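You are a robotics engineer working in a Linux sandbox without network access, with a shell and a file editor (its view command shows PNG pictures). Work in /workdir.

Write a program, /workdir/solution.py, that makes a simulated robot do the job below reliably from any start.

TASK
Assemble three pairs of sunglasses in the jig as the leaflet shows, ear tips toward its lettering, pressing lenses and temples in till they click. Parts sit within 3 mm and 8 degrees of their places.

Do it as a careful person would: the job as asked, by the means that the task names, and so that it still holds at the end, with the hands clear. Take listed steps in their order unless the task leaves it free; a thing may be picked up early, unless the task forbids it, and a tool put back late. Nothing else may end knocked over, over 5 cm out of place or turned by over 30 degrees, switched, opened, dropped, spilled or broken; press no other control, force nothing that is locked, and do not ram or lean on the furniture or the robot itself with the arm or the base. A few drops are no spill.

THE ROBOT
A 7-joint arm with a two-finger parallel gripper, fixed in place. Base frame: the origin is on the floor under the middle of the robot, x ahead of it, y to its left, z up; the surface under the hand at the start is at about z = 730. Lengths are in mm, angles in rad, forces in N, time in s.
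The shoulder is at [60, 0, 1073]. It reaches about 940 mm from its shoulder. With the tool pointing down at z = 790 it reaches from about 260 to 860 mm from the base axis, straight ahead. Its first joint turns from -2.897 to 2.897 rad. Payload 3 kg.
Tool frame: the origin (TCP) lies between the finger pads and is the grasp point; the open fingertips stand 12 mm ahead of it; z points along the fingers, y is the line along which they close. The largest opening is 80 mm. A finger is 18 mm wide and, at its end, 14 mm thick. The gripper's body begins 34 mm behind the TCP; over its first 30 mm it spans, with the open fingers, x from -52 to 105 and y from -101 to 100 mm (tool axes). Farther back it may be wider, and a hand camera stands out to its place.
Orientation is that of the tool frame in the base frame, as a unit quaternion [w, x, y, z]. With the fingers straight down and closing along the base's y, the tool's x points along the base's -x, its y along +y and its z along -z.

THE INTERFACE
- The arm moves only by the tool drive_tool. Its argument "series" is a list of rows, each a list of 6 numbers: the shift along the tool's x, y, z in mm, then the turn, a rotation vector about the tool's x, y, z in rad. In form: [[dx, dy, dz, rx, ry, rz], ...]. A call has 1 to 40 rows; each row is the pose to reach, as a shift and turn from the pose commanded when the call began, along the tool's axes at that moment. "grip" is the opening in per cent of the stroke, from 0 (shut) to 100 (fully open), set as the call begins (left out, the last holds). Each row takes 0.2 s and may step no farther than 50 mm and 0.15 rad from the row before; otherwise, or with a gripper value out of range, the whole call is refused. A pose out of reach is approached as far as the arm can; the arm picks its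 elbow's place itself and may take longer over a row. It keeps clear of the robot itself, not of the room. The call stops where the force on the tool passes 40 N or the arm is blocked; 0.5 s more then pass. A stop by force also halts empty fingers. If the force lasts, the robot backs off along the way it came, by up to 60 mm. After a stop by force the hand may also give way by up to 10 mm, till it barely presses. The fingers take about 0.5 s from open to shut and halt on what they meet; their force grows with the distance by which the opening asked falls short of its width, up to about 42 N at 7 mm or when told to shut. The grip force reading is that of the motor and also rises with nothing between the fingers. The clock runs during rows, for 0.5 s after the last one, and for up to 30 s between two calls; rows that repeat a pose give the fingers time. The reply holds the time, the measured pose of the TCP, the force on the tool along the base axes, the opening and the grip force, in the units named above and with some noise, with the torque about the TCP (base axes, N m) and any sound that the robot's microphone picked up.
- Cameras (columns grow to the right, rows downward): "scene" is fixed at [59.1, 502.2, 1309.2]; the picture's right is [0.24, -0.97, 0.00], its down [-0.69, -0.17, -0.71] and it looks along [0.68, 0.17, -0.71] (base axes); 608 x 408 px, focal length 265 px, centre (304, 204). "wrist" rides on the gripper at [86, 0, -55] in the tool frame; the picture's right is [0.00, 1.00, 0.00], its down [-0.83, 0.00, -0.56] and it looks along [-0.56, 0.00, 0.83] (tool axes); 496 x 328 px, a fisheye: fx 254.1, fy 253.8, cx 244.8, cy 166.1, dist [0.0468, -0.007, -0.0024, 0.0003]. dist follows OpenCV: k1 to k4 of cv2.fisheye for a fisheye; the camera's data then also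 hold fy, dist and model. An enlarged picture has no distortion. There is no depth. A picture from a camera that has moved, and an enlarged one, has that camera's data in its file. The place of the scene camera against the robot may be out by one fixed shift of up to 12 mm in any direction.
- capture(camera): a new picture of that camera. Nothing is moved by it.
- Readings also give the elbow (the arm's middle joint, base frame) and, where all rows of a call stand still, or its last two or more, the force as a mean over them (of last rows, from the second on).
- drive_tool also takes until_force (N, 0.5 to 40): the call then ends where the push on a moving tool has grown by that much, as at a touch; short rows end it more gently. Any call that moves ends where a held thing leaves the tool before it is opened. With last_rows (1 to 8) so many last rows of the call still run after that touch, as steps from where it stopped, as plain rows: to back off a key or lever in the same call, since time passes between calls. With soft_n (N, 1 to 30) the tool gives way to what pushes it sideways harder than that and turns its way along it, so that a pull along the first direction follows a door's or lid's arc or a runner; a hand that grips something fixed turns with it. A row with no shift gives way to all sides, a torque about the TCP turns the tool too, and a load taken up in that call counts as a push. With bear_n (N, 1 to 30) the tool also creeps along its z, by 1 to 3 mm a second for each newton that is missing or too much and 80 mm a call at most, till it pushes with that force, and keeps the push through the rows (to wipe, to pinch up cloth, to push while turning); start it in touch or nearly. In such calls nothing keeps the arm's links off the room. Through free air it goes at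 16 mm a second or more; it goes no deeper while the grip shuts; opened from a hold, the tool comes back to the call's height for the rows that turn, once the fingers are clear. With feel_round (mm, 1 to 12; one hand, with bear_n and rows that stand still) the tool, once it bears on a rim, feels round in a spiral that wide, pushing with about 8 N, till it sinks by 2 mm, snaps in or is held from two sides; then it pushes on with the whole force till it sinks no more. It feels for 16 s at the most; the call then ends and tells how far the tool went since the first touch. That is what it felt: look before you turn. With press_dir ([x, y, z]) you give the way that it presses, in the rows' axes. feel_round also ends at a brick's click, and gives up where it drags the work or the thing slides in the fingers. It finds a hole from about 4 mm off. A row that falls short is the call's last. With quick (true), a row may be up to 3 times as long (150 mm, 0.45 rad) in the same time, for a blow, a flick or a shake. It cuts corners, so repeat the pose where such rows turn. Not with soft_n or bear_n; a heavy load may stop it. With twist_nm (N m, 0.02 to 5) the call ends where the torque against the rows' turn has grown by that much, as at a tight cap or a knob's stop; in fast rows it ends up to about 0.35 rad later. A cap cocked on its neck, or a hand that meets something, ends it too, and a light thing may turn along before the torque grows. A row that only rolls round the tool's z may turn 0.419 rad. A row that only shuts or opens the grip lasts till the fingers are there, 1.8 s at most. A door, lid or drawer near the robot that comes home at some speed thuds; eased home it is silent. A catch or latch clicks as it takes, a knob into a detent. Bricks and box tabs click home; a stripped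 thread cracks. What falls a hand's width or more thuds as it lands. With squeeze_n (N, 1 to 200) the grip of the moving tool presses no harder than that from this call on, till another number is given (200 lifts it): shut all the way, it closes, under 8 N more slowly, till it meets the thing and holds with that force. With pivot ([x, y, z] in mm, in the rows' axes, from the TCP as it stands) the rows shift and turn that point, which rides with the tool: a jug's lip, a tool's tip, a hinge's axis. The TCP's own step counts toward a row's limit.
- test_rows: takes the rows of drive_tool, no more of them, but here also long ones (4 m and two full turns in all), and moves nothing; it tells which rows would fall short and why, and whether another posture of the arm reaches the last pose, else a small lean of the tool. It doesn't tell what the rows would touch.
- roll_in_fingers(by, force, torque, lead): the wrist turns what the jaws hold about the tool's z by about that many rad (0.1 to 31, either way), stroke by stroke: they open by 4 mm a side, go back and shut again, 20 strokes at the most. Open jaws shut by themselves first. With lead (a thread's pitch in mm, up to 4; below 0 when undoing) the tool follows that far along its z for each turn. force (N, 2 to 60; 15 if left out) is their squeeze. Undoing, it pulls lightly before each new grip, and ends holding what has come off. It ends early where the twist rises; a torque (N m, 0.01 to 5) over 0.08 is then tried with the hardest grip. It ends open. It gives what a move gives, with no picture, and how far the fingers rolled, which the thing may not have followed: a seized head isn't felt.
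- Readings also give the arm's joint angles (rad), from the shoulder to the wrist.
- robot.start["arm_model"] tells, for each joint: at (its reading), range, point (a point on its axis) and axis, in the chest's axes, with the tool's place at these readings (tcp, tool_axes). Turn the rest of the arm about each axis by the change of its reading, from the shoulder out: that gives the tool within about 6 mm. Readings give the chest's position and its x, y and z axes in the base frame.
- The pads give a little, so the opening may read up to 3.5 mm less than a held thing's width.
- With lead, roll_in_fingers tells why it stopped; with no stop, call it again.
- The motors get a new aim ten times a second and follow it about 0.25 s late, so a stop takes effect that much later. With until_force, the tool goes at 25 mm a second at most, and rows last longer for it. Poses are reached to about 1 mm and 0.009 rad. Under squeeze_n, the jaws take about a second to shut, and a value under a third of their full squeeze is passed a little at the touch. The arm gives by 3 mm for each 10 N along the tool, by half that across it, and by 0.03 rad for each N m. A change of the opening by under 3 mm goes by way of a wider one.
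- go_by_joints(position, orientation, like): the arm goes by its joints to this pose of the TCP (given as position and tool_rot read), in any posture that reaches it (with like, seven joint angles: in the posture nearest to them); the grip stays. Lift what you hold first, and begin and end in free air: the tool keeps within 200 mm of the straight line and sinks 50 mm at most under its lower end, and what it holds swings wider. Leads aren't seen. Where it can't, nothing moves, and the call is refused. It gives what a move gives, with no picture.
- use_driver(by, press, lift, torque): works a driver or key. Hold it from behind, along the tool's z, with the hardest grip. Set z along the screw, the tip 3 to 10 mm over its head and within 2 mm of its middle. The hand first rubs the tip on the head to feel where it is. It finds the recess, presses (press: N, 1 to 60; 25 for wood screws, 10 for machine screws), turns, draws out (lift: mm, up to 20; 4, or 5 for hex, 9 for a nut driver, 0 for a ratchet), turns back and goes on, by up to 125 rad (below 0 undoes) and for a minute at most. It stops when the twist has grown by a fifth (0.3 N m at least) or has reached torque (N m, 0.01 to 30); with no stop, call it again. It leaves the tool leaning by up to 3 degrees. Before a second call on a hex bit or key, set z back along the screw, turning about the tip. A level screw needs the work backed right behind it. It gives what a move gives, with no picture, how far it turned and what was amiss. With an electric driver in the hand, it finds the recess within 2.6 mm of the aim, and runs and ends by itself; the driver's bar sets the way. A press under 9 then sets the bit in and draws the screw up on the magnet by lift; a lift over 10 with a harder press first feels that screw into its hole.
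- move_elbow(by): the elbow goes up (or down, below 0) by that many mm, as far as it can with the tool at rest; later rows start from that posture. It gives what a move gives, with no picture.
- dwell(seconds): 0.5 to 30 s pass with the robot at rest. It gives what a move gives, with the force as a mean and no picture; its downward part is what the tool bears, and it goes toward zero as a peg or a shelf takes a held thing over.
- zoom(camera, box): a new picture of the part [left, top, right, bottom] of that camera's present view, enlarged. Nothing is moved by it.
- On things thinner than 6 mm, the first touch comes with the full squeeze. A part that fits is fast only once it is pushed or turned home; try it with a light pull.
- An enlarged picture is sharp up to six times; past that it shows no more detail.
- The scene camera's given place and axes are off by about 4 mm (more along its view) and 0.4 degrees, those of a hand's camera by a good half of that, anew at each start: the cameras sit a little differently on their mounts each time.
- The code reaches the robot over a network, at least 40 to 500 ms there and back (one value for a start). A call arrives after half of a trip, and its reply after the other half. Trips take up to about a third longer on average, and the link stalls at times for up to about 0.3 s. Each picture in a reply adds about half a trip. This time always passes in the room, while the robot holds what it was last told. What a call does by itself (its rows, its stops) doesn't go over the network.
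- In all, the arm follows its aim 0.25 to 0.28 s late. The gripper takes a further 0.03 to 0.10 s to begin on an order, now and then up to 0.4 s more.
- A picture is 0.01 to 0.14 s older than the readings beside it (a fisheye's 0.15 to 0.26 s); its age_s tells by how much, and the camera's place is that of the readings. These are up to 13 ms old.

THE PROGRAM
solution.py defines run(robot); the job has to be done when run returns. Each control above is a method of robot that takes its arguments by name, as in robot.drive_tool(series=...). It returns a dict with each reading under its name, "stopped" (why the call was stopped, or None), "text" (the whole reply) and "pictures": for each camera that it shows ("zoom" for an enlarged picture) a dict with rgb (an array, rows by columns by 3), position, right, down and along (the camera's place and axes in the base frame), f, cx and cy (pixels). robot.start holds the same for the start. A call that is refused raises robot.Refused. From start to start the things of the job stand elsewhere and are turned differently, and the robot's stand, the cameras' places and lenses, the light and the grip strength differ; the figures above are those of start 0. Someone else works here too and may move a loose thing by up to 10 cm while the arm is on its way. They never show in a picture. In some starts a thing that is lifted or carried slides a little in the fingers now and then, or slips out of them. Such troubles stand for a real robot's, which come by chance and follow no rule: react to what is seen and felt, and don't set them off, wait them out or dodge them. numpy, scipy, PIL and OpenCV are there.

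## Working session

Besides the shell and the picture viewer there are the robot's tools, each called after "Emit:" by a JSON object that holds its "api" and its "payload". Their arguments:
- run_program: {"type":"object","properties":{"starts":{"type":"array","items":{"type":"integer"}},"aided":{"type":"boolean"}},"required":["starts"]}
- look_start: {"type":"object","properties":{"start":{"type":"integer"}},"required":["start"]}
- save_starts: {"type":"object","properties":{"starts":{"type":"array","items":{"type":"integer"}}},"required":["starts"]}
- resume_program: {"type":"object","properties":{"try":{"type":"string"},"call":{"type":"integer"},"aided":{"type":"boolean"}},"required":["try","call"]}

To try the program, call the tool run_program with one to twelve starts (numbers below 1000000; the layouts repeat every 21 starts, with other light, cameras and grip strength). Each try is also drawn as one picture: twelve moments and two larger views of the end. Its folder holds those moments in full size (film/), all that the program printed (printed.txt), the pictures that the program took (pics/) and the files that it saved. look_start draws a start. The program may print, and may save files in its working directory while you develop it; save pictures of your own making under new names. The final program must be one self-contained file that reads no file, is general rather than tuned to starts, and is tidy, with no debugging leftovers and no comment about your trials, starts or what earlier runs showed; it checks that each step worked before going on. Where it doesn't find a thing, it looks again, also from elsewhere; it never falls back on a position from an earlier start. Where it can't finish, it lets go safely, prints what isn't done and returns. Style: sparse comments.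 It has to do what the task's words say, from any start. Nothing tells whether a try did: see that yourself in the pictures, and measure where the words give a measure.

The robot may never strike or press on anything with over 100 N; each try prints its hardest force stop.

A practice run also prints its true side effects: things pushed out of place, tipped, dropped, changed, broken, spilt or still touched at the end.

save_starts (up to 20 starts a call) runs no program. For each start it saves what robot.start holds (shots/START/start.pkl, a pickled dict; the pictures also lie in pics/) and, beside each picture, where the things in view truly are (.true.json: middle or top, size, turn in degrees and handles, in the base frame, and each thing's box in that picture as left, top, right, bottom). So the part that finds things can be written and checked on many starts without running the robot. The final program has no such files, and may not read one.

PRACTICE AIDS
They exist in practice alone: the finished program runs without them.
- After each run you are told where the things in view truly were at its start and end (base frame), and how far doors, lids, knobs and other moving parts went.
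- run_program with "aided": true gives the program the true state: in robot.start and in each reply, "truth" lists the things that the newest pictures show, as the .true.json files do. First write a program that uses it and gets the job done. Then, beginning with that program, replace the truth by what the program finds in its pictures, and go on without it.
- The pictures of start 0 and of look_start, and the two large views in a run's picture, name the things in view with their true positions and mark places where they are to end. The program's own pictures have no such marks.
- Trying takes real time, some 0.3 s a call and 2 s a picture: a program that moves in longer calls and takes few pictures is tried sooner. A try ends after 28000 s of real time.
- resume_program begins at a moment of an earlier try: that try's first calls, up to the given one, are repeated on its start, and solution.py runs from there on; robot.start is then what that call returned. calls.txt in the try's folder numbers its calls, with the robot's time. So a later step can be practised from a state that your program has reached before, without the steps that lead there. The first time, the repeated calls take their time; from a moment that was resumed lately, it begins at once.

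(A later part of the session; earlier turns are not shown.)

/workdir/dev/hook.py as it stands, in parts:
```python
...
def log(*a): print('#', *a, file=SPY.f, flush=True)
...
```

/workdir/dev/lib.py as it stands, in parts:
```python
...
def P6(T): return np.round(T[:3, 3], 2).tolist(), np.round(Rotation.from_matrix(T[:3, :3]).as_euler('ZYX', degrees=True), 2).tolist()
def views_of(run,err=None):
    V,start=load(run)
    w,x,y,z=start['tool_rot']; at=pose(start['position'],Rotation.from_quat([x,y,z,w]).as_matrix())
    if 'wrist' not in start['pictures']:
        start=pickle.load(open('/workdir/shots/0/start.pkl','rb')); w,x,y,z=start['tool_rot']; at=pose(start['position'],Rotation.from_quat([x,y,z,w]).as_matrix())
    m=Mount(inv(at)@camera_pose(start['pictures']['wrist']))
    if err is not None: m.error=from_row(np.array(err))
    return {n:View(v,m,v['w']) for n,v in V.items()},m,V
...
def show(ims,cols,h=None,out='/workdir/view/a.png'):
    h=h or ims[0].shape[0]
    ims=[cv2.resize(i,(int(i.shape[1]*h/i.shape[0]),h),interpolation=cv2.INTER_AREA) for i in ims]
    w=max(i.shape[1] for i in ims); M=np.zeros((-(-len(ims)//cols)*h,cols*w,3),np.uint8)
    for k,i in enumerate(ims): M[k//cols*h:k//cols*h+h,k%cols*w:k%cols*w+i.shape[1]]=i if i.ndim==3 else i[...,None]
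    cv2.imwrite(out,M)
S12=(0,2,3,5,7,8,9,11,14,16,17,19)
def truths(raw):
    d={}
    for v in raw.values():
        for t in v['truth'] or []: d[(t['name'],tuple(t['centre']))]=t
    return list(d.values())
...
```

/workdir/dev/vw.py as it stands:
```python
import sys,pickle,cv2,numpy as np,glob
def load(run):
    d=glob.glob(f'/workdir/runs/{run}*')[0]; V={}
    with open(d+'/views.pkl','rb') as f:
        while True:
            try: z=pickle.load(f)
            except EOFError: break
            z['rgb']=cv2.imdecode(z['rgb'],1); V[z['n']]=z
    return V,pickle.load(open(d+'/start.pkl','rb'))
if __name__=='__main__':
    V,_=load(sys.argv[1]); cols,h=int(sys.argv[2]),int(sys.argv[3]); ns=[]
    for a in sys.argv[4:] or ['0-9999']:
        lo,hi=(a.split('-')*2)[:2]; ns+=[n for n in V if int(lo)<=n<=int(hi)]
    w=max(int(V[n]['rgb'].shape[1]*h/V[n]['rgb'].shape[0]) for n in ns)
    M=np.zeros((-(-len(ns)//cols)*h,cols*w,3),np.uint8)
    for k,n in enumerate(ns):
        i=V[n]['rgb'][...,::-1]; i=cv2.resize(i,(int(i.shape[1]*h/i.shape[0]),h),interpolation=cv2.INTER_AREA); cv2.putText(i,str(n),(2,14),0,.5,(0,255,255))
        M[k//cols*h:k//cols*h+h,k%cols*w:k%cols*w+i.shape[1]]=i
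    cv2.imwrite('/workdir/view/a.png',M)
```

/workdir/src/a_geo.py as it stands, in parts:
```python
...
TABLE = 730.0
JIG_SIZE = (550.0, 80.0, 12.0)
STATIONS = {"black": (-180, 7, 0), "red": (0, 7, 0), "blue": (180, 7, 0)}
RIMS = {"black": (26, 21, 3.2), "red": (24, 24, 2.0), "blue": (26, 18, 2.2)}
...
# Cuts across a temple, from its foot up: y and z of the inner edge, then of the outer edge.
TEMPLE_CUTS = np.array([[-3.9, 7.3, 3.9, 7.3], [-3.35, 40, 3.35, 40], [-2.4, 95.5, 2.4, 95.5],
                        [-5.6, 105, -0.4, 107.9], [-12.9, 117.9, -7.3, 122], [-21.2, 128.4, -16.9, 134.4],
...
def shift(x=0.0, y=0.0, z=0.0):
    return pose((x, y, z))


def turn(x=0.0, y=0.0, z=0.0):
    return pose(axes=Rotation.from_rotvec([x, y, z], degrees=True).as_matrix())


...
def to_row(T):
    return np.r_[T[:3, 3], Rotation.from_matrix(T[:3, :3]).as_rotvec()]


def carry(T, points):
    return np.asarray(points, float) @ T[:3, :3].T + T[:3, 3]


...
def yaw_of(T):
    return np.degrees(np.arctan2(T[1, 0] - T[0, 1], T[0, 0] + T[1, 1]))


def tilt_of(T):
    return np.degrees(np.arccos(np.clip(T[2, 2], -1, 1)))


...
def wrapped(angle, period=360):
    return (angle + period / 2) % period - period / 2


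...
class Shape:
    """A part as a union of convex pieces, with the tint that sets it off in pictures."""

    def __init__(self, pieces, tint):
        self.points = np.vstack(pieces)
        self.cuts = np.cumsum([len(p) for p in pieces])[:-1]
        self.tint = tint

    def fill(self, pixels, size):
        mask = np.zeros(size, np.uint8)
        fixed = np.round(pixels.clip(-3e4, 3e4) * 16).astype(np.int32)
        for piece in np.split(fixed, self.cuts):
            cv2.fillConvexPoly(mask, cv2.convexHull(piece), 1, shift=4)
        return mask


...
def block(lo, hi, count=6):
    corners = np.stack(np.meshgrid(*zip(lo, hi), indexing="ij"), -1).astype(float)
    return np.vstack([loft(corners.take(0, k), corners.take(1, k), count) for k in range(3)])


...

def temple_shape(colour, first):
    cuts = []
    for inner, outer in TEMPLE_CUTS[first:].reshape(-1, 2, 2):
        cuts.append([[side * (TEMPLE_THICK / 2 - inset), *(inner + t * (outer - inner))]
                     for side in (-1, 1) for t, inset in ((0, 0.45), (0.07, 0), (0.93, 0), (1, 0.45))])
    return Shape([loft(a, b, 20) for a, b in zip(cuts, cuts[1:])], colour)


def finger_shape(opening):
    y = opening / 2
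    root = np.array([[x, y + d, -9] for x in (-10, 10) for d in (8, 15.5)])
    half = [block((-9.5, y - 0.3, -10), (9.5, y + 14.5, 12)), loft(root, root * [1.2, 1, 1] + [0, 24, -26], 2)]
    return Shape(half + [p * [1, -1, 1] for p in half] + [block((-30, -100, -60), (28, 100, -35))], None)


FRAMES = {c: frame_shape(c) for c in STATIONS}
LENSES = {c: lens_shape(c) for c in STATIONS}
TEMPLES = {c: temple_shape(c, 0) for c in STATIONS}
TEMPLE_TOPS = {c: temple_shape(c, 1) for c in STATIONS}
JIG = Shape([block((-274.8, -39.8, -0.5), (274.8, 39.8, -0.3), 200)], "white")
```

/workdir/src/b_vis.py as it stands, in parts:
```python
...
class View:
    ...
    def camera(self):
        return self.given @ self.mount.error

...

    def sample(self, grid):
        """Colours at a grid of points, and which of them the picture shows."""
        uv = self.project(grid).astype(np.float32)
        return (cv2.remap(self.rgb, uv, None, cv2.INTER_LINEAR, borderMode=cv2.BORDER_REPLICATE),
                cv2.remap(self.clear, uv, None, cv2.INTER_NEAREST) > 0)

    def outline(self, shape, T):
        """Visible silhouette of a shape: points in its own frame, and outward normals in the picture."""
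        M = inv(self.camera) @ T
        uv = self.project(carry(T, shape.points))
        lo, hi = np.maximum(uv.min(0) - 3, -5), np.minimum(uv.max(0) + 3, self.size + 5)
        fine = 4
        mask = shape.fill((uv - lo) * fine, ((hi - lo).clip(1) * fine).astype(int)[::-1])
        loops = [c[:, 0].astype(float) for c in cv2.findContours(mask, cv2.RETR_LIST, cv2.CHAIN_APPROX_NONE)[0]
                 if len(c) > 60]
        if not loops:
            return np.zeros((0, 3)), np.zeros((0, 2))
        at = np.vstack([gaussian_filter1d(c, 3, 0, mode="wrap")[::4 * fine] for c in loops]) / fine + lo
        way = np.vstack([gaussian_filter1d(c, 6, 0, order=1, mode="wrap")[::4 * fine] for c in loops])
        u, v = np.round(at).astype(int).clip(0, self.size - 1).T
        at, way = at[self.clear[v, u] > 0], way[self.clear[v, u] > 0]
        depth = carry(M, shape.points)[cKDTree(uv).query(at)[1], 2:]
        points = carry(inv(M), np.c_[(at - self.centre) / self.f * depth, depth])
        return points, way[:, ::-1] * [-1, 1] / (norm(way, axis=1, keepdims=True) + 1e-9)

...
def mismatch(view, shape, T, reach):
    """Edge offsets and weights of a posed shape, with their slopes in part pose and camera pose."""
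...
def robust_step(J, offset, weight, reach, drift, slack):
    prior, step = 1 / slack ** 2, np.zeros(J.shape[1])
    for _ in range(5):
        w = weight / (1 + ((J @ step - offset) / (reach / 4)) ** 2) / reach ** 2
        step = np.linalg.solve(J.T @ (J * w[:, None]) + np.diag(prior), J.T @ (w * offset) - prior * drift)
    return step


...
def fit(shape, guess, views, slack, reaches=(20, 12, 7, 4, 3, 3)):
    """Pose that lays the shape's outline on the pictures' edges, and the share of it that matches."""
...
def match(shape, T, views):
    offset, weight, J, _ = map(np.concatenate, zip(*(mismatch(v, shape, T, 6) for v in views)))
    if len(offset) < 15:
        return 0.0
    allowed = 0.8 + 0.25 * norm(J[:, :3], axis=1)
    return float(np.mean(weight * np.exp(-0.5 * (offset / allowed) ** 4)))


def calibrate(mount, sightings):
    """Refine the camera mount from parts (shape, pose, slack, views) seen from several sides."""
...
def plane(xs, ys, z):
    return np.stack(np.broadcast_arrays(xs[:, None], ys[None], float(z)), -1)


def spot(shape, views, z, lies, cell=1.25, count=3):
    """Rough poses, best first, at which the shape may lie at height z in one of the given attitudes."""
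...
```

```bash
cd /workdir && python - <<'EOF'
s=open('src/a_geo.py').read()
s=s.replace('''    """A part as a union of convex pieces, with the tint that sets it off in pictures."""

    def __init__(self, pieces, tint):''','''    """A union of convex pieces, the tint that sets it off, and the height above which its outline shows."""

    def __init__(self, pieces, tint, floor=-np.inf):''').replace("self.tint = tint","self.tint, self.floor = tint, floor")
s=s.replace('JIG = Shape([block((-274.8, -39.8, -0.5), (274.8, 39.8, -0.3), 200)], "white")','JIG = Shape([block((-274.8, -39.8, -12), (274.8, 39.8, -0.3), 200)], "white", -1)')
s=s.replace("def temple_shape(colour, first):","def temple_shape(colour, floor):").replace("TEMPLE_CUTS[first:]","TEMPLE_CUTS").replace("zip(cuts, cuts[1:])], colour)","zip(cuts, cuts[1:])], colour, floor)").replace("temple_shape(c, 1) for","temple_shape(c, 42) for")
open('src/a_geo.py','w').write(s)
s=open('src/b_vis.py').read()
s=s.replace('''        return points, way[:, ::-1] * [-1, 1] / (norm(way, axis=1, keepdims=True) + 1e-9)''','''        normals = way[:, ::-1] * [-1, 1] / (norm(way, axis=1, keepdims=True) + 1e-9)
        return points[points[:, 2] > shape.floor], normals[points[:, 2] > shape.floor]''')
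open('src/b_vis.py','w').write(s)
EOF
cat > dev/t2.py <<'EOF'
exec(open('/workdir/dev/lib.py').read())
ERR={}
for st in S12:
    V,m,raw=views_of(f'012_start{st}'); tr=truths(raw); vs=list(V.values()); sv,cv=vs[:12],vs[12:]
    c=spot(JIG,sv,742,[turn(z=a) for a in np.arange(-110,-70,1.)],cell=3,count=2); J=c[0][1]; J[2,3]=742
    S=[(JIG,J,(10,10,.03,.01,.01,3),vs)]
    for col,nm in(('black','square'),('red','round'),('blue','oval')):
        c=spot(LENSES[col],sv,754,[turn(z=a) for a in range(-180,0,10)] if col!='red' else [turn(z=-90)],count=5)
        T=[np.array(x['centre']) for x in tr if nm in x['name']]
        S+=[(LENSES[col],P,(10,10,.03,.01,.01,10),vs) for a,P in c if min(norm(P[:2,3]-q[:2]) for q in T)<10]
    t=time.time()
    Ps=calibrate(m,S); ERR[st]=to_row(m.error)
    print(st,np.round(to_row(m.error)*[1,1,1,1e3,1e3,1e3],2),P6(Ps[0])[0],P6(Ps[0])[1][0],np.round([match(s[0],P,vs) for s,P in zip(S,Ps)],2))
    if st in(0,9,14):
      for v in vs:
        o,w,Jp,Jc=map(np.concatenate,zip(*[mismatch(v,s[0],P,6) for s,P in zip(S,Ps)][1:]))
        if len(o)>30: print(np.round(robust_step(Jc[:,:3],o,w,3,np.zeros(3),np.ones(3)*10),1),end='')
      print()
pickle.dump(ERR,open('dev/err.pkl','wb'))
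EOF
python dev/t2.py
```

```text
0 [-1.02  0.98  3.1   1.06 -1.12  1.72] [653.54, 224.86, 741.99] -89.95 [0.91 0.91 0.91 0.86 0.86 0.91 0.95]
[ 0.1 -0.3  0.3][ 0.1 -0.5 -0.1][-0.2 -0.2 -0. ][ 0.8 -0.5 -0.1][ 0.3 -0.2  0.6][ 0.3 -0.3  0.6][0.1 0.1 0.3][-0.3 -0.1 -0.3][ 0.1 -0.  -0. ][-0.2  0.   0.1][ 0.3 -0.1  0.2][-0.1 -0.1 -0.1][-0.  -0.   0.3][-0.2  0.2 -0.1][ 0.1 -0.  -0.2]
2 [-1.35 -0.01 -4.23 -0.53  2.39 -5.03] [653.89, 275.56, 741.99] -89.99 [0.93 0.96 0.98 0.92 0.86 0.91 0.98]
3 [-0.27  0.91  2.9   0.01 -0.86 -3.32] [653.82, 175.75, 742.0] -89.96 [0.87 0.94 0.97 0.92 0.83 0.73 0.91]
5 [-0.05 -0.95  5.01  2.14 -4.38 -0.39] [653.59, 175.05, 742.0] -89.99 [0.98 0.95 0.98 0.92 0.88 0.93 0.95]
7 [-0.54  0.92  0.21 -0.21 -1.97 -0.63] [653.9, 25.99, 741.99] -89.94 [0.97 0.99 0.99 0.97 0.95 0.96 0.98]
8 [ 0.27 -2.8   1.17  3.75 -1.87 -1.66] [653.59, 276.37, 742.0] -89.97 [0.86 0.97 0.95 0.93 0.92 0.93 0.93]
9 [ 1.47  2.94  2.21 -0.89 -2.09  0.78] [653.5, 125.84, 741.99] -90.02 [0.78 0.81 0.88 0.78 0.71 0.83 0.83]
[-0.2 -0.4 -0.7][ 1.2 -0.5 -0.1][-1.3  0.4  0.1][0.2 0.  0. ][ 0.7 -1.7 -0.8][-0.1  0.1  0. ][ 0.4 -0.3  0.5][-0.2 -0.4  0.5][0.1 0.1 0. ][-0.   0.1 -0.2][-0.1 -0.2  0.2][ 0.5  0.  -0.6][-0.7 -0.9 -0.4][0.2 0.3 0. ][-0.  -0.1  0.1][ 0.  -0.1  0.2][ 0.1 -0.   0.1]
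11 [-0.9  -1.22 -1.59  1.49 -2.67 -1.25] [654.01, 174.78, 741.99] -89.94 [0.98 0.97 0.97 0.94 0.92 0.91 0.96]
14 [ 1.18  0.73 -5.58 -5.91  0.99  0.12] [653.7, 125.63, 741.99] -89.95 [0.89 0.86 0.91 0.82 0.77 0.83 0.92]
[ 0.1 -0.1  0.4][1.5 0.9 0.6][ 0.2 -0.4 -0. ][ 0.3 -0.2  0. ][1.1 0.2 0.9][ 0.9  0.4 -0. ][ 0.8 -0.6  1.2][-0.9 -0.7  0.5][-0.7  0.1  0.1][-0.7 -0.3  0.1][ 0.1  0.1 -0.5][-0.3 -0.5  0.6][ 0.3 -0.3  0.8][-0.5  0.2 -0.5][ 0.  -0.   0.1][ 0.1 -0.   0.2][-0.1 -0.  -0.1]
16 [ 0.38 -0.54  0.46 -5.31  2.67  0.42] [653.7, 225.04, 741.99] -90.02 [0.92 0.98 0.96 0.91 0.91 0.94 0.95]
17 [ 0.02  3.42 -2.42 -0.84  1.85 -2.5 ] [653.93, 225.3, 742.0] -89.97 [0.92 0.96 0.94 0.84 0.97 0.91]
19 [ 0.95  1.28  1.53 -1.43 -2.55  1.94] [653.09, 225.04, 742.0] -89.94 [0.97 0.93 0.92 0.82 0.77 0.95 0.96]
```

```bash
cd /workdir && grep -n -i "pin" dev/fit[23].py | head -8 | cut -c1-260; cat > dev/t3.py <<'EOF'
exec(open('/workdir/dev/lib.py').read())
ERR=pickle.load(open('dev/err.pkl','rb'))
V,m,_=views_of('011',ERR[0])
J=shift(653.6,225,742)@turn(z=-90)
ims=[]
for k in (12,15,18):
  for z in (0,5):
    g=carry(J@shift(180,7),plane(np.arange(-85,-55,.1),np.arange(-8,26,.1),z)); im=V[k].sample(g)[0][...,::-1].astype(np.uint8).copy()
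    im[::50,::3]=0,255,255; im[::3,20::50]=0,255,255; ims.append(im)
show(ims,6)
EOF
python dev/t3.py
```

```text
dev/fit3.py:15:V=[View(d) for d in L+L4 if d['tag']=='pins']
```

View /workdir/view/a.png

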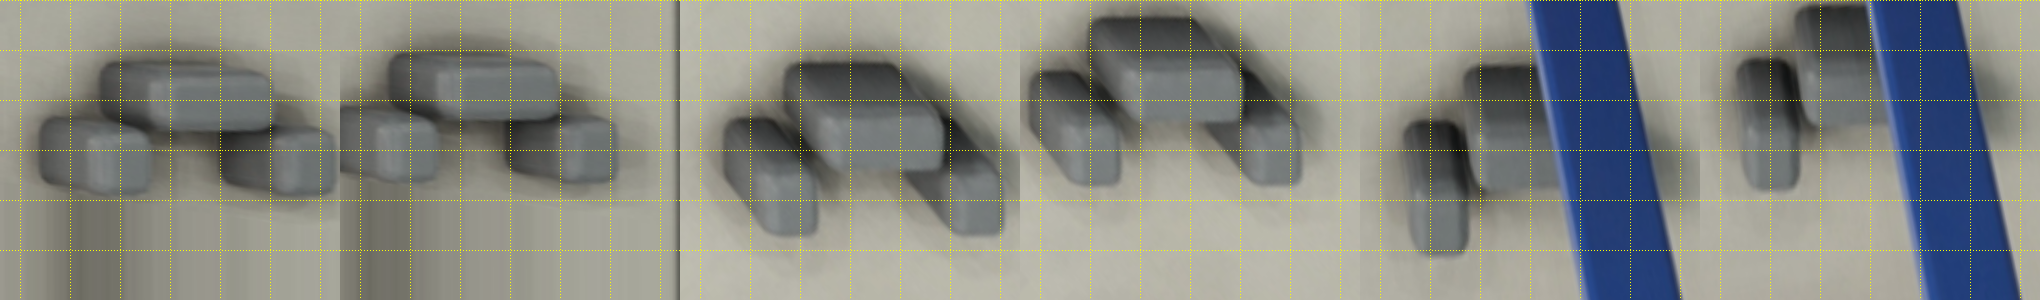

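```bash
cd /workdir && python - <<'EOF'
s=open('src/a_geo.py').read()
s=s.replace("(-180, 7, 0), \"red\": (0, 7, 0), \"blue\": (180, 7, 0)","(-180, 6, 0), \"red\": (0, 6, 0), \"blue\": (180, 6, 0)")
s=s.replace("def finger_shape",'''def pin_shape():
    pins = [((73, 3, -1), (79, 15, 5)), ((66.5, -3, -1), (72.5, 3, 5)), ((66.5, 15, -1), (72.5, 21, 5))]
    half = [np.vstack([block(lo + cut, hi - cut, 3) for cut in 0.8 * (1 - np.eye(3))]) for lo, hi in pins]
    return Shape(half + [p * [-1, 1, 1] for p in half], "black")


def finger_shape''').replace("JIG = Shape","PINS = pin_shape()\nJIG = Shape")
open('src/a_geo.py','w').write(s)
EOF
cat > dev/t3.py <<'EOF'
exec(open('/workdir/dev/lib.py').read())
ERR=pickle.load(open('dev/err.pkl','rb'))
JY=dict(zip(S12,(225,275,175,175,25,275,125,175,125,225,225,225)))
for st in S12:
    V,m,raw=views_of(f'012_start{st}',ERR[st]); vs=list(V.values()); tr=truths(raw)
    J=shift(653.6,JY[st],742)@turn(z=-90); print(st,end=' ')
    for c in STATIONS:
        S=J@shift(*STATIONS[c]); P,s=fit(PINS,S,vs,(2,2,.01,.01,.01,.1),(4,3,3)); print(np.round((inv(S)@P)[:2,3],2),round(s,2),end='  ')
    print()
    for c in STATIONS:
        t=time.time(); q=[x for x in tr if x['name']==c+' frame front'][0]; out=[]
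        for z in (734,741,748,755):
            out+=spot(FRAMES[c],vs[:12],z,[turn(z=a) for a in range(0,180,5)],cell=1.6,count=3)
        out.sort(key=lambda p:-p[0])
        print('     ',c,q['tilt'],[(round(float(a),2),int(P[2,3]+6.5),int(norm(P[:2,3]-q['centre'][:2])),int(wrapped(yaw_of(P)-q['yaw'],180))) for a,P in out[:5]],round(time.time()-t,1))
EOF
python dev/t3.py
```

```text
0 [-0.12  0.32] 0.65  [0.02 0.44] 0.64  [0.09 1.07] 0.55  
      black 0 [(0.67, 748, 4, 0), (0.67, 741, 1, 0), (0.4, 734, 9, 0), (0.4, 755, 12, 0), (0.33, 741, 68, 5)] 3.6
      red 1 [(0.7, 748, 1, -2), (0.61, 741, 3, -2), (0.45, 755, 5, -2), (0.4, 748, 67, -2), (0.35, 748, 23, 38)] 3.6
      blue 0 [(0.61, 734, 0, -2), (0.41, 741, 4, -2), (0.33, 734, 70, 3), (0.3, 734, 67, -2), (0.22, 755, 14, -2)] 3.7
2 [-0.07  0.82] 0.68  [-0.16  0.74] 0.67  [-0.16  0.62] 0.58  
      black 1 [(0.65, 741, 3, 2), (0.63, 748, 1, 2), (0.37, 755, 8, 2), (0.37, 734, 8, 2), (0.34, 741, 66, 7)] 4.0
      red 23 [(0.5, 748, 0, 1), (0.47, 741, 3, 1), (0.42, 755, 1, 1), (0.34, 734, 7, 1), (0.26, 748, 67, 1)] 3.8
      blue 1 [(0.57, 748, 1, 1), (0.57, 741, 4, 1), (0.34, 734, 10, 1), (0.33, 755, 8, 1), (0.29, 748, 67, -4)] 4.1
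3 [-0.47  0.51] 0.64  [-0.64  0.56] 0.56  [-0.13  0.19] 0.4  
      black 0 [(0.68, 741, 2, -1), (0.61, 748, 2, -1), (0.43, 734, 5, -1), (0.37, 741, 68, -1), (0.33, 741, 68, -16)] 3.4
      red 0 [(0.67, 741, 2, -1), (0.67, 748, 1, -1), (0.39, 734, 5, 2), (0.37, 741, 68, -1), (0.36, 755, 5, -1)] 3.5
      blue 28 [(0.36, 741, 0, 3), (0.36, 734, 5, -2), (0.34, 748, 3, 3), (0.28, 748, 71, -7), (0.27, 741, 65, -7)] 3.5
5 [-0.06  0.47] 0.65  [-0.11  0.51] 0.61  [0.03 0.71] 0.59  
      black 18 [(0.47, 741, 3, -1), (0.44, 748, 1, 4), (0.38, 734, 4, -1), (0.3, 741, 68, -1), (0.28, 755, 6, 4)] 3.8
      red 19 [(0.33, 741, 1, 0), (0.32, 748, 1, 0), (0.25, 734, 5, 0), (0.24, 755, 4, 0), (0.19, 748, 24, 40)] 3.8
      blue 0 [(0.58, 748, 2, -2), (0.55, 741, 4, -2), (0.34, 755, 8, -2), (0.32, 748, 70, 3), (0.31, 734, 11, 3)] 3.7
7 [-0.76  0.73] 0.65  [-0.78  0.92] 0.65  [-0.66  1.  ] 0.56  
      black 0 [(0.54, 741, 4, -2), (0.54, 748, 2, -2), (0.34, 755, 7, 3), (0.31, 734, 8, -2), (0.3, 741, 70, -7)] 4.0
      red 0 [(0.62, 741, 1, 1), (0.59, 748, 2, 1), (0.38, 741, 22, 41), (0.37, 748, 26, 41), (0.37, 741, 22, -39)] 3.7
      blue 10 [(0.37, 748, 3, 6), (0.37, 741, 1, 6), (0.29, 734, 5, 6), (0.28, 755, 7, 6), (0.27, 748, 67, 21)] 3.6
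8 [-0.62  0.5 ] 0.61  [-0.75  0.63] 0.56  [-0.91  0.68] 0.58  
      black 2 [(0.58, 741, 2, 0), (0.57, 748, 2, 0), (0.34, 734, 7, 0), (0.33, 755, 7, 0), (0.32, 741, 69, -6)] 3.7
      red 12 [(0.44, 741, 1, 1), (0.42, 734, 3, 1), (0.37, 748, 5, 1), (0.25, 741, 20, -39), (0.25, 741, 68, -4)] 3.9
      blue 4 [(0.53, 748, 2, 1), (0.42, 741, 5, 1), (0.42, 755, 9, 1), (0.32, 748, 70, -4), (0.3, 748, 300, 26)] 3.9
9 [-0.37  0.3 ] 0.44  [-0.41  0.21] 0.43  [-0.45  0.54] 0.44  
      black 0 [(0.62, 741, 1, 2), (0.51, 748, 0, 2), (0.45, 734, 4, 2), (0.34, 741, 70, -3), (0.31, 741, 67, 12)] 3.4
      red 13 [(0.39, 741, 1, 0), (0.35, 748, 3, 0), (0.31, 734, 5, 0), (0.29, 748, 27, -45), (0.29, 741, 23, -45)] 3.4
      blue 0 [(0.6, 741, 2, -1), (0.57, 748, 2, -1), (0.33, 734, 7, -1), (0.29, 741, 71, -1), (0.29, 741, 68, 4)] 3.5
11 [0.14 1.13] 0.64  [0.19 1.2 ] 0.61  [0.23 1.47] 0.6  
      black 0 [(0.78, 741, 2, 0), (0.67, 748, 3, 0), (0.51, 734, 6, 0), (0.41, 741, 69, -3), (0.37, 741, 69, 0)] 4.1
      red 10 [(0.51, 741, 3, -8), (0.47, 748, 1, -8), (0.4, 734, 8, -8), (0.36, 755, 4, -3), (0.31, 741, 67, -8)] 3.9
      blue 0 [(0.73, 748, 1, 2), (0.66, 741, 5, 2), (0.49, 755, 6, 2), (0.38, 734, 12, 2), (0.38, 748, 68, 2)] 3.9
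14 [-0.31  0.79] 0.52  [-0.35  0.8 ] 0.56  [-0.46  1.05] 0.54  
      black 1 [(0.67, 741, 2, -1), (0.63, 748, 2, -1), (0.42, 734, 5, -1), (0.36, 755, 7, -1), (0.36, 741, 67, -1)] 3.8
      red 21 [(0.29, 734, 3, 0), (0.24, 741, 2, 0), (0.24, 748, 2, 0), (0.21, 734, 46, 0), (0.2, 755, 5, 0)] 3.8
      blue 0 [(0.68, 741, 1, -2), (0.65, 748, 3, -2), (0.4, 734, 7, -2), (0.36, 755, 9, -2), (0.35, 748, 66, 3)] 3.9
16 [0.13 0.28] 0.66  [-0.09  0.21] 0.55  [-0.04 -0.03] 0.41  
      black 0 [(0.53, 748, 3, 1), (0.51, 741, 3, 1), (0.28, 755, 9, 1), (0.28, 734, 11, 1), (0.27, 748, 68, 1)] 3.7
      red 2 [(0.57, 748, 2, -2), (0.52, 741, 2, -2), (0.35, 748, 25, -42), (0.35, 748, 65, 28), (0.34, 741, 20, -37)] 3.7
      blue 21 [(0.26, 741, 1, -1), (0.25, 748, 4, -1), (0.22, 755, 6, 4), (0.21, 734, 2, 4), (0.21, 748, 233, 13)] 3.7
17 [-0.29  0.36] 0.54  [-0.36  0.75] 0.5  [-0.35  0.91] 0.48  
      black 1 [(0.62, 741, 2, 0), (0.53, 748, 2, 0), (0.39, 734, 5, 0), (0.37, 741, 66, 5), (0.33, 748, 69, 5)] 3.7
      red 4 [(0.73, 748, 1, -1), (0.67, 741, 2, -1), (0.43, 755, 6, -1), (0.36, 734, 6, -1), (0.35, 748, 70, -1)] 3.7
      blue 26 [(0.21, 748, 0, 1), (0.2, 755, 5, 1), (0.18, 741, 1, 16), (0.18, 734, 4, 1), (0.16, 748, 75, 21)] 3.6
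19 [-0.19  0.34] 0.62  [-0.08  0.49] 0.58  [0.02 0.5 ] 0.55  
      black 0 [(0.61, 741, 2, 0), (0.6, 748, 2, 0), (0.34, 734, 10, 0), (0.33, 755, 8, 0), (0.32, 748, 69, 0)] 3.6
      red 0 [(0.62, 741, 0, 0), (0.59, 748, 2, 0), (0.37, 741, 23, 40), (0.37, 748, 26, -40), (0.37, 741, 23, -40)] 3.7
      blue 20 [(0.26, 748, 5, 3), (0.23, 741, 0, 3), (0.19, 748, 261, 78), (0.18, 741, 17, -27), (0.17, 755, 11, 3)] 3.7
```

```bash
cd /workdir && python - <<'EOF'
s=open('src/b_vis.py').read()
s=s.replace('''        fine = 4
        mask = shape.fill((uv - lo) * fine, ((hi - lo).clip(1) * fine).astype(int)[::-1])
        loops = [c[:, 0].astype(float) for c in cv2.findContours(mask, cv2.RETR_LIST, cv2.CHAIN_APPROX_NONE)[0]
                 if len(c) > 60]
''','''        fine, loops = 4, []
        if (hi - lo).min() > 8:
            mask = shape.fill((uv - lo) * fine, ((hi - lo) * fine).astype(int)[::-1])
            loops = cv2.findContours(mask, cv2.RETR_LIST, cv2.CHAIN_APPROX_NONE)[0]
            loops = [c[:, 0].astype(float) for c in loops if len(c) > 60]
''')
s=s.replace('''    def outline(self''','''    def shows(self, point):
        return self.sample(np.reshape(point, (1, 1, 3)))[1].all()

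    def outline(self''')
open('src/b_vis.py','w').write(s)
EOF
cat > dev/t3.py <<'EOF'
exec(open('/workdir/dev/lib.py').read())
ERR=pickle.load(open('dev/err.pkl','rb')); ims=[]; FR={}
for st in S12:
    V,m,raw=views_of(f'012_start{st}',ERR[st]); vs=list(V.values())[:12]; tr=truths(raw)
    for c in STATIONS:
        q=[x for x in tr if x['name']==c+' frame front'][0]; out=[]
        for z in (733,740,747):
            out+=spot(FRAMES[c],vs,z,[turn(z=a) for a in range(0,180,6)],cell=2,count=3)
        out.sort(key=lambda p:-p[0]); P=out[0][1]@shift(z=4); t=time.time()
        sv=[v for v in vs if v.shows(P[:3,3])]
        R=[fit(FRAMES[c],P@turn(z=f)@turn(x,y),sv,(8,8,8,20,20,10),(10,7,5,3)) for f in(0,180) for x,y in((0,0),(20,0),(-20,0),(0,18),(0,-18))]
        T,s=max(R,key=lambda r:r[1]); FR[st,c]=T
        print(st,c,q['tilt'],round(tilt_of(T)),np.round(carry(T,(0,0,6.5))-q['centre'],0),round(wrapped(yaw_of(T)-q['yaw'])),[int(r[1]*100) for r in R],len(sv),round(time.time()-t,1))
pickle.dump(FR,open('dev/fr.pkl','wb'))
EOF
python dev/t3.py
```

```text
0 black 0 0 [-0. -0.  0.] 0 [76, 76, 76, 76, 76, 65, 65, 65, 66, 65] 5 0.8
0 red 1 1 [-0.  0. -0.] 0 [87, 87, 87, 87, 87, 71, 71, 71, 71, 71] 6 1.0
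0 blue 0 2 [ 0. -0.  0.] 0 [67, 67, 66, 66, 67, 80, 80, 80, 80, 80] 4 0.7
2 black 1 1 [ 1.  0. -1.] 0 [81, 81, 81, 81, 81, 68, 68, 68, 68, 68] 5 0.8
2 red 23 20 [ 0. -0. -0.] 1 [82, 81, 81, 81, 81, 69, 68, 69, 69, 68] 6 1.0
2 blue 1 1 [ 0.  1. -1.] 0 [65, 65, 65, 66, 66, 82, 82, 81, 82, 82] 5 0.8
3 black 0 0 [ 0.  0. -0.] 0 [79, 79, 79, 79, 79, 93, 93, 93, 93, 93] 7 1.1
3 red 0 1 [ 0.  0. -0.] 0 [89, 89, 89, 89, 89, 73, 73, 73, 73, 73] 7 1.1
3 blue 28 26 [ 1.  1. -0.] 0 [78, 76, 80, 77, 79, 67, 68, 64, 67, 65] 4 0.5
5 black 18 17 [-0. -0. -0.] 0 [77, 77, 77, 77, 77, 69, 69, 69, 69, 69] 6 1.0
5 red 19 19 [ 1. -0. -1.] -1 [90, 90, 90, 90, 90, 72, 71, 71, 71, 71] 6 0.9
5 blue 0 1 [ 0. -0. -0.] 0 [66, 66, 66, 65, 66, 81, 82, 81, 81, 81] 6 0.9
7 black 0 0 [1. 1. 0.] 0 [69, 69, 69, 69, 70, 83, 83, 83, 83, 83] 6 0.9
7 red 0 1 [1. 0. 1.] 0 [76, 76, 76, 76, 76, 92, 92, 92, 92, 92] 6 1.0
7 blue 10 11 [-0.  1.  0.] 0 [63, 62, 62, 62, 62, 79, 78, 79, 78, 78] 5 0.7
8 black 2 2 [ 0.  1. -0.] 0 [75, 75, 75, 75, 75, 66, 66, 66, 66, 66] 6 1.0
8 red 12 13 [-0.  1. -1.] -1 [89, 89, 90, 89, 89, 71, 71, 71, 72, 71] 6 0.9
8 blue 4 1 [-1. -0.  0.] -1 [78, 77, 77, 77, 78, 62, 64, 64, 63, 64] 5 0.6
9 black 0 1 [0. 1. 0.] 0 [63, 63, 63, 63, 63, 74, 74, 73, 73, 73] 6 1.1
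9 red 13 13 [0. 1. 0.] 0 [65, 65, 66, 65, 66, 79, 79, 79, 79, 79] 6 0.9
9 blue 0 1 [0. 1. 0.] 0 [67, 67, 67, 67, 67, 83, 83, 83, 83, 83] 6 0.9
11 black 0 0 [ 1. -0.  0.] 0 [88, 88, 88, 88, 88, 74, 74, 74, 74, 74] 6 0.9
11 red 10 9 [ 1. -1. -1.] 0 [85, 85, 85, 85, 85, 69, 69, 69, 68, 69] 6 0.9
11 blue 0 1 [ 1.  0. -0.] 0 [87, 87, 87, 87, 87, 72, 72, 72, 72, 72] 5 0.8
14 black 1 2 [1. 1. 0.] 0 [79, 79, 79, 79, 79, 68, 68, 68, 68, 68] 6 1.0
14 red 21 22 [ 1. -0. -2.] 0 [66, 66, 66, 66, 66, 82, 81, 82, 82, 82] 6 1.0
14 blue 0 1 [0. 0. 1.] 0 [83, 82, 83, 82, 83, 68, 67, 67, 68, 67] 7 1.0
16 black 0 5 [ 0.  1. -1.] 0 [61, 60, 61, 61, 61, 69, 69, 69, 69, 69] 6 0.9
16 red 2 1 [ 0. -0. -1.] 0 [68, 68, 67, 68, 68, 80, 81, 81, 81, 81] 6 0.9
16 blue 21 21 [-0. -0. -1.] -1 [82, 83, 82, 83, 83, 64, 64, 63, 64, 64] 6 0.8
17 black 1 1 [ 1.  0. -1.] 0 [70, 70, 70, 70, 70, 82, 81, 81, 82, 82] 6 1.0
17 red 4 3 [ 0.  0. -0.] 0 [86, 86, 86, 86, 86, 71, 71, 72, 71, 71] 6 0.9
17 blue 26 26 [ 0.  1. -1.] 0 [63, 63, 30, 62, 62, 83, 82, 82, 83, 84] 4 0.6
19 black 0 4 [-0. -0. -0.] 0 [64, 64, 64, 64, 64, 75, 75, 75, 75, 75] 6 0.9
19 red 0 0 [-0.  0.  1.] 0 [76, 76, 76, 77, 76, 94, 94, 94, 94, 94] 6 1.0
19 blue 20 21 [-1.  0.  1.] 1 [64, 62, 63, 62, 63, 84, 84, 84, 83, 83] 5 0.6
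```

```bash
cd /workdir && cat >> src/b_vis.py <<'EOF'


def relief(views):
    """Points on whatever stands above the table, found by matching the views plane by plane."""
    heights = np.arange(TABLE - 12, TABLE + 160, 4)
    details = []
    for view in views:
        level = cv2.pyrDown(np.log(view.rgb + 12))
        detail = level - cv2.GaussianBlur(level, None, 3)
        details.append(np.where(view.clear[::2, ::2, None], detail, np.nan))
    mix, points = np.ones((1, 3)), []
    for view, detail in zip(views, details):
        texture = cv2.blur(cv2.transform(np.nan_to_num(abs(detail)), mix), (7, 7))
        others = sorted(zip(views, details), key=lambda o: norm(o[0].ground() - view.ground()))[1:7]
        costs = []
        for z in heights:
            back, total, count = inv(view.homography(z, 0.5)), 0.8, 1.0
            for other, its_detail in others:
                warped = cv2.warpPerspective(its_detail, other.homography(z, 0.5) @ back, texture.shape[::-1],
                                             flags=cv2.INTER_LINEAR | cv2.WARP_INVERSE_MAP, borderValue=np.nan)
                gap = cv2.transform(cv2.absdiff(warped, detail), mix)
                gap = cv2.sepFilter2D(gap, -1, np.full(7, 1 / 7), np.full(7, 1 / 7)) / (texture + 0.01)
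                shown = gap == gap
                total, count = total + np.fmin(gap, 1) * shown, count + shown.astype(np.float32)
            costs.append(total / count)
        costs = np.array(costs)
        best, least = costs.argmin(0), costs.min(0)
        rival = np.where(abs(np.arange(len(heights))[:, None, None] - best) > 3, costs, 1).min(0)
        edge = abs(detail).sum(2) > np.maximum(texture, 0.15)
        v, u = np.nonzero(edge & (least < 0.66) & (least < rival - 0.15) & (heights[best] > TABLE + 6))
        points.append(view.ground(2 * np.c_[u, v], heights[best[v, u]]))
    source = np.repeat(np.arange(len(views)), [len(p) for p in points])
    points = np.vstack(points)
    confirmed = [cKDTree(points[source != k]).query(points[source == k], [3])[0][:, 0] < 5 for k in range(len(views))]
    return np.unique(np.round(points[np.concatenate(confirmed)] / [3, 3, 1]), axis=0) * [3, 3, 1]
EOF
python - <<'EOF'
s=open('src/b_vis.py').read()
s=s.replace('''    def sample(self''','''    def ground(self, pixels=None, z=TABLE):
        """Where the rays through some pixels, or through the middle, reach a height."""
        offsets = np.zeros((1, 2)) if pixels is None else pixels - self.centre
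        rays = np.c_[offsets / self.f, np.ones(len(offsets))] @ self.camera[:3, :3].T
        return self.camera[:3, 3] + rays * ((z - self.camera[2, 3]) / rays[:, 2])[:, None]

    def homography(self, z, scale):
        (cx, cy), f = self.centre * scale, self.f * scale
        return [[f, 0, cx], [0, f, cy], [0, 0, 1]] @ (inv(self.camera) @ shift(z=z))[:3, [0, 1, 3]]

    def sample(self''')
open('src/b_vis.py','w').write(s)
EOF
cat > dev/t4.py <<'EOF'
exec(open('/workdir/dev/lib.py').read())
ERR=pickle.load(open('dev/err.pkl','rb')); ims=[]
for st in (9,14,5,17):
    V,m,raw=views_of(f'012_start{st}',ERR[st]); vs=list(V.values())[:12]
    t=time.time(); P=relief(vs); print(len(P),time.time()-t)
    g=plane(np.arange(380,930.),np.arange(-400,700.),736); sm=[v.sample(g) for v in vs]
    im=(sum(a*b[...,None] for a,b in sm)/np.maximum(1,sum(b for a,b in sm))[...,None]).mean(2)[...,None].repeat(3,2).astype(np.uint8).copy()
    for p in P[np.argsort(P[:,2])]: cv2.circle(im,(int(p[1]+400),int(p[0]-380)),1,cv2.applyColorMap(np.uint8([[np.clip((p[2]-730)*2.5,0,255)]]),cv2.COLORMAP_JET)[0,0].tolist(),-1)
    ims.append(im)
show(ims,2,450)
EOF
python dev/t4.py
```

```text
12379 5.618083715438843
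12396 5.639124393463135
11936 5.298942565917969
12431 5.306523323059082
```

View /workdir/view/a.png

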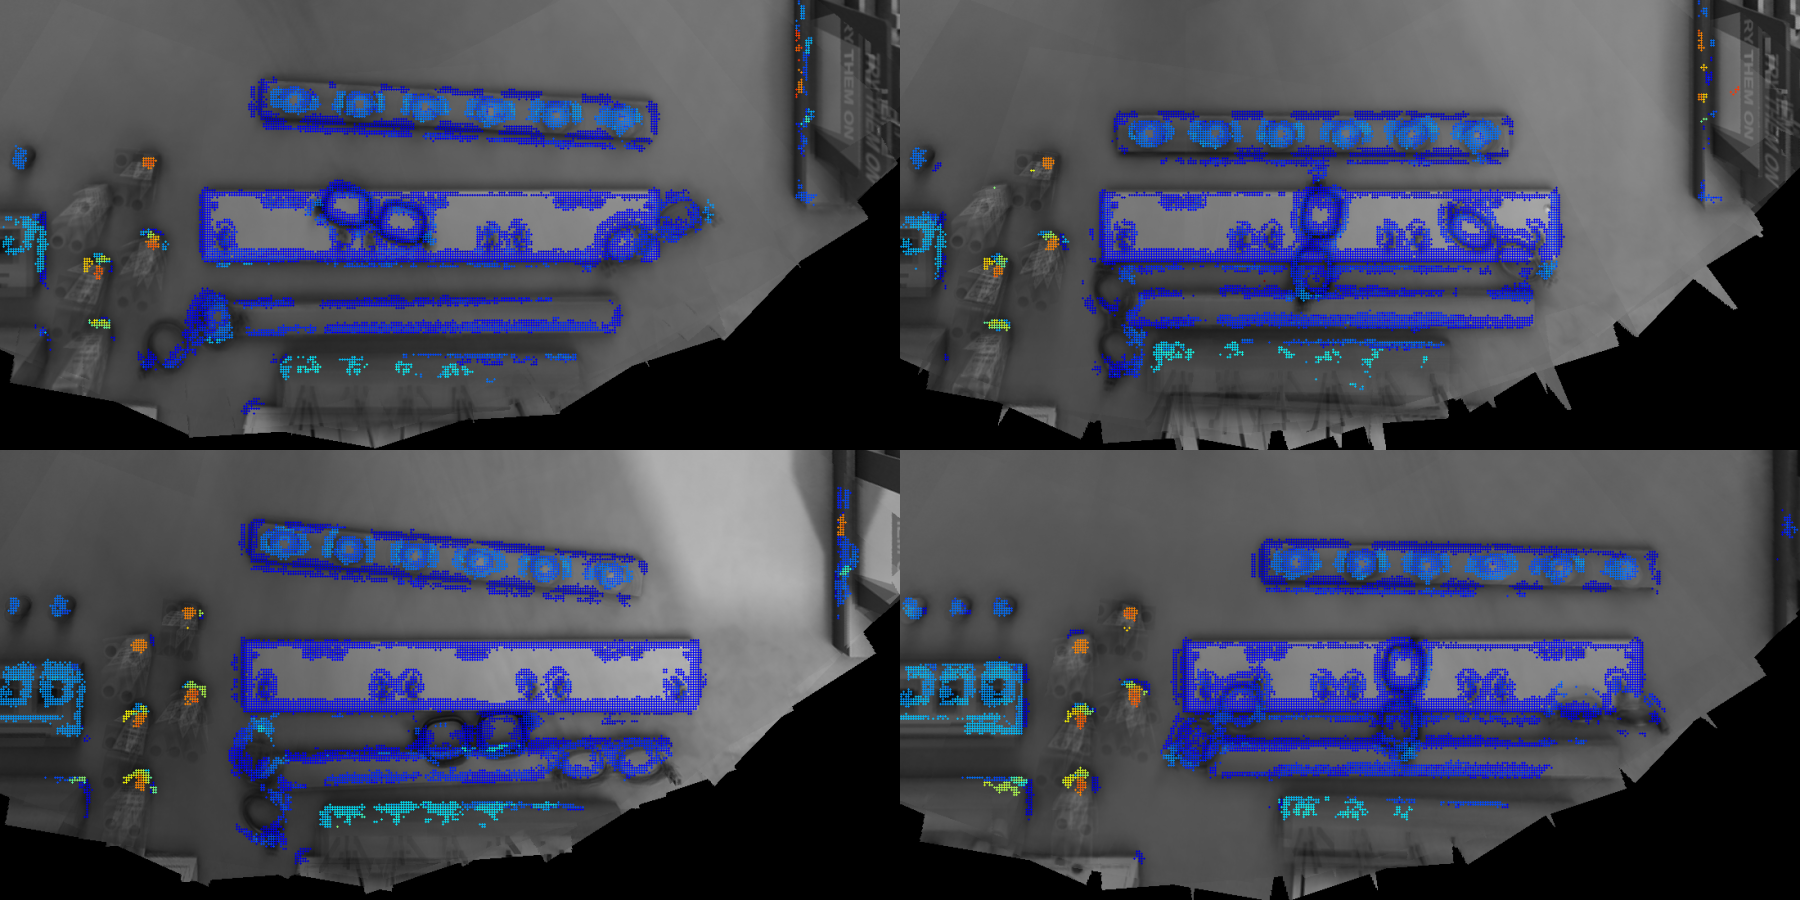

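```bash
cd /workdir
sed -n '3,14p;28,52p' runs/009_start0/trace.txt | cut -c1-175; grep -h "heard" runs/009_start0/trace.txt | head -2 | cut -c1-220; grep -v "^chest\|^joint an" <(python -c "
import pickle;print(pickle.load(open('runs/011_start0/start.pkl','rb')).keys())")
```

```text
3 drive [0.0, 0.0, 0.0, 11] {'grip': 25} -> [420.0, 539.9, 1150.2] F [-0.2, 0.2, 0.5] w 19.9 0.0 t 5.8 
4 zoom
5 drive [125.7, -33.1, 347.2, 13] {'grip': 50} -> [453.9, 412.3, 803.5] F [0.1, -0.3, -0.3] w 39.7 0.1 t 9.6 
6 zoom
# frame ([453.26, 414.64, 730.03], [-47.97, -0.01, -0.01]) 0.8368928616333431
7 drive [-0.4, 0.1, 48.0, 2]  -> [453.8, 413.0, 756.7] F [0.6, -0.5, -0.4] w 39.7 0.1 t 11.1 
8 go_by [453.3, 414.6, 750.8]  -> [453.7, 414.7, 751.5] F [1.0, -1.0, 0.5] w 39.7 0.0 t 12.1 
9 go_by [453.3, 414.6, 742.8]  -> [453.7, 414.8, 743.0] F [-0.1, -0.4, 0.1] w 39.7 0.0 t 13.1 
10 zoom
11 drive [-0.0, -0.0, 0.0, 1] {'grip': 0.0, 'squeeze_n': 20} -> [453.5, 414.6, 742.8] F [-0.3, 0.5, 0.6] w 26.9 19.7 t 15.2 ['mean force: [0.18, 0.01, 0.16]']
12 zoom
# gripped ([453.22, 414.31, 730.2], [-47.93, -0.06, -0.06]) 0.8533449988700336 ([-0.02, -0.49, 12.34], [-90.12, 0.02, -179.95])
# placed ([0.07, -0.64, 0.56], [0.07, -0.09, -0.81]) 0.9561031783686623 [([660.0, 225.0, 748.0], -90.0, 0, [742.0, 755.0])]
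24 drive [87.1, 40.4, -0.9, 13] {'grip': 55.8} -> [573.6, 267.2, 816.1] F [0.0, -0.2, 0.1] w 44.7 0.0 t 31.7 
25 zoom
# lens ([573.67, 266.42, 752.05], [-90.58, 0.02, -0.0]) 0.805664036210137
26 drive [-0.7, -0.3, 39.9, 2]  -> [573.8, 265.9, 776.3] F [0.7, -0.4, 0.1] w 44.7 0.1 t 33.1 
27 go_by [573.7, 266.4, 771.4]  -> [573.4, 266.6, 771.7] F [1.1, 0.3, 1.0] w 44.7 0.1 t 34.1 
28 go_by [573.7, 266.4, 765.4]  -> [573.3, 266.6, 765.4] F [0.3, 0.2, -0.3] w 44.7 0.0 t 35.0 
29 drive [0.0, 0.0, 0.0, 1] {'grip': 0.0, 'squeeze_n': 15} -> [573.3, 266.6, 765.6] F [0.0, -0.1, -0.2] w 33.8 12.3 t 36.7 ['mean force: [0.13, 0.05, 0.12]']
30 drive [-0.0, 0.0, -20.0, 3]  -> [574.3, 265.0, 786.4] F [-0.4, -0.1, -0.1] w 33.8 12.3 t 38.2 
31 drive [5.9, -86.1, -0.2, 3]  -> [659.4, 257.2, 787.2] F [0.4, -0.2, -0.4] w 33.8 12.3 t 39.5 
32 drive [-0.0, -0.2, 19.0, 1]  -> [659.0, 257.4, 768.6] F [0.0, 0.7, 0.2] w 33.8 12.9 t 40.5 
33 go_by [659.8, 259.6, 763.6]  -> [660.0, 259.8, 764.0] F [1.0, 1.1, -0.3] w 33.8 12.8 t 41.5 
34 zoom
# lens in hand ([0.61, 0.14, 0.95], [0.83, -0.14, -0.51]) 0.995715967416785
35 go_by [659.5, 260.2, 762.6]  -> [659.9, 259.8, 762.2] F [1.1, -0.6, -0.7] w 33.8 12.7 t 42.7 
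36 drive [0.0, -0.0, 8.0, 9] {'until_force': 3, 'soft_n': 30} -> [660.0, 260.8, 759.2] F [-0.3, -0.2, 0.7] w 33.8 12.5 t 45.0 ["stopped in row 8: the force on the tool changed
# down ([-0.55, 0.44, 2.6], [-0.06, -0.11, -0.1])
37 zoom
38 drive [-0.0, -0.0, 0.0, 1] {'grip': 52.2, 'squeeze_n': 200} -> [660.0, 260.8, 759.2] F [0.0, -0.4, 0.1] w 41.5 0.0 t 46.4 ['mean force: [-0.34, -0.01, 0.43]']
39 drive [0.0, 0.1, -25.0, 1]  -> [660.6, 262.3, 784.1] F [-0.3, -0.7, -0.9] w 41.5 0.0 t 47.5 
40 zoom
# lens laid ([-0.54, -0.35, 2.44], [0.29, 0.18, 1.01]) 0.9849947665852691 [([660.0, 260.0, 747.0], -90.0, 0, [745.0, 750.0]), ([576.0, 26.0, 754.0], -89.0, 0, [752.0, 756.0])]
41 drive [0.0, -0.0, 0.0, 1] {'grip': 0.0, 'squeeze_n': 200} -> [660.6, 262.1, 785.1] F [-0.5, 0.2, -0.5] w 0.0 32.2 t 48.9 ['mean force: [0.14, 0.09, 0.08]']
42 drive [1.3, -0.3, 19.2, 1]  -> [660.3, 261.4, 764.9] F [0.0, -0.2, 0.5] w 0.0 33.1 t 49.9 
43 go_by [660.2, 259.5, 763.0]  -> [660.5, 259.8, 763.2] F [-0.4, 0.4, 1.2] w 0.0 32.1 t 50.8 
44 drive [-0.0, -0.0, 3.0, 6]  -> [659.5, 259.8, 760.8] F [0.2, 0.1, 1.8] w 0.0 32.3 t 52.8 ['mean force: [-0.18, -0.38, 2.19]', 'heard: snap']
73 drive [-0.0, 0.0, 2.0, 5]  -> [660.3, 190.8, 760.5] F [-2.8, -0.6, 7.0] w 0.1 32.6 t 88.9 ['mean force: [-2.78, 0.12, 6.69]', 'heard: snap']
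dict_keys(['stopped', 'text', 'clock', 'position', 'tool_rot', 'ft_force', 'wrist_torque', 'gripper_width', 'gripper_force', 'joint angles', 'elbow', "joints allow a turn about the tool's z of", 'chest position', 'chest axes', 'truth', 'pictures', 'arm_model'])
```

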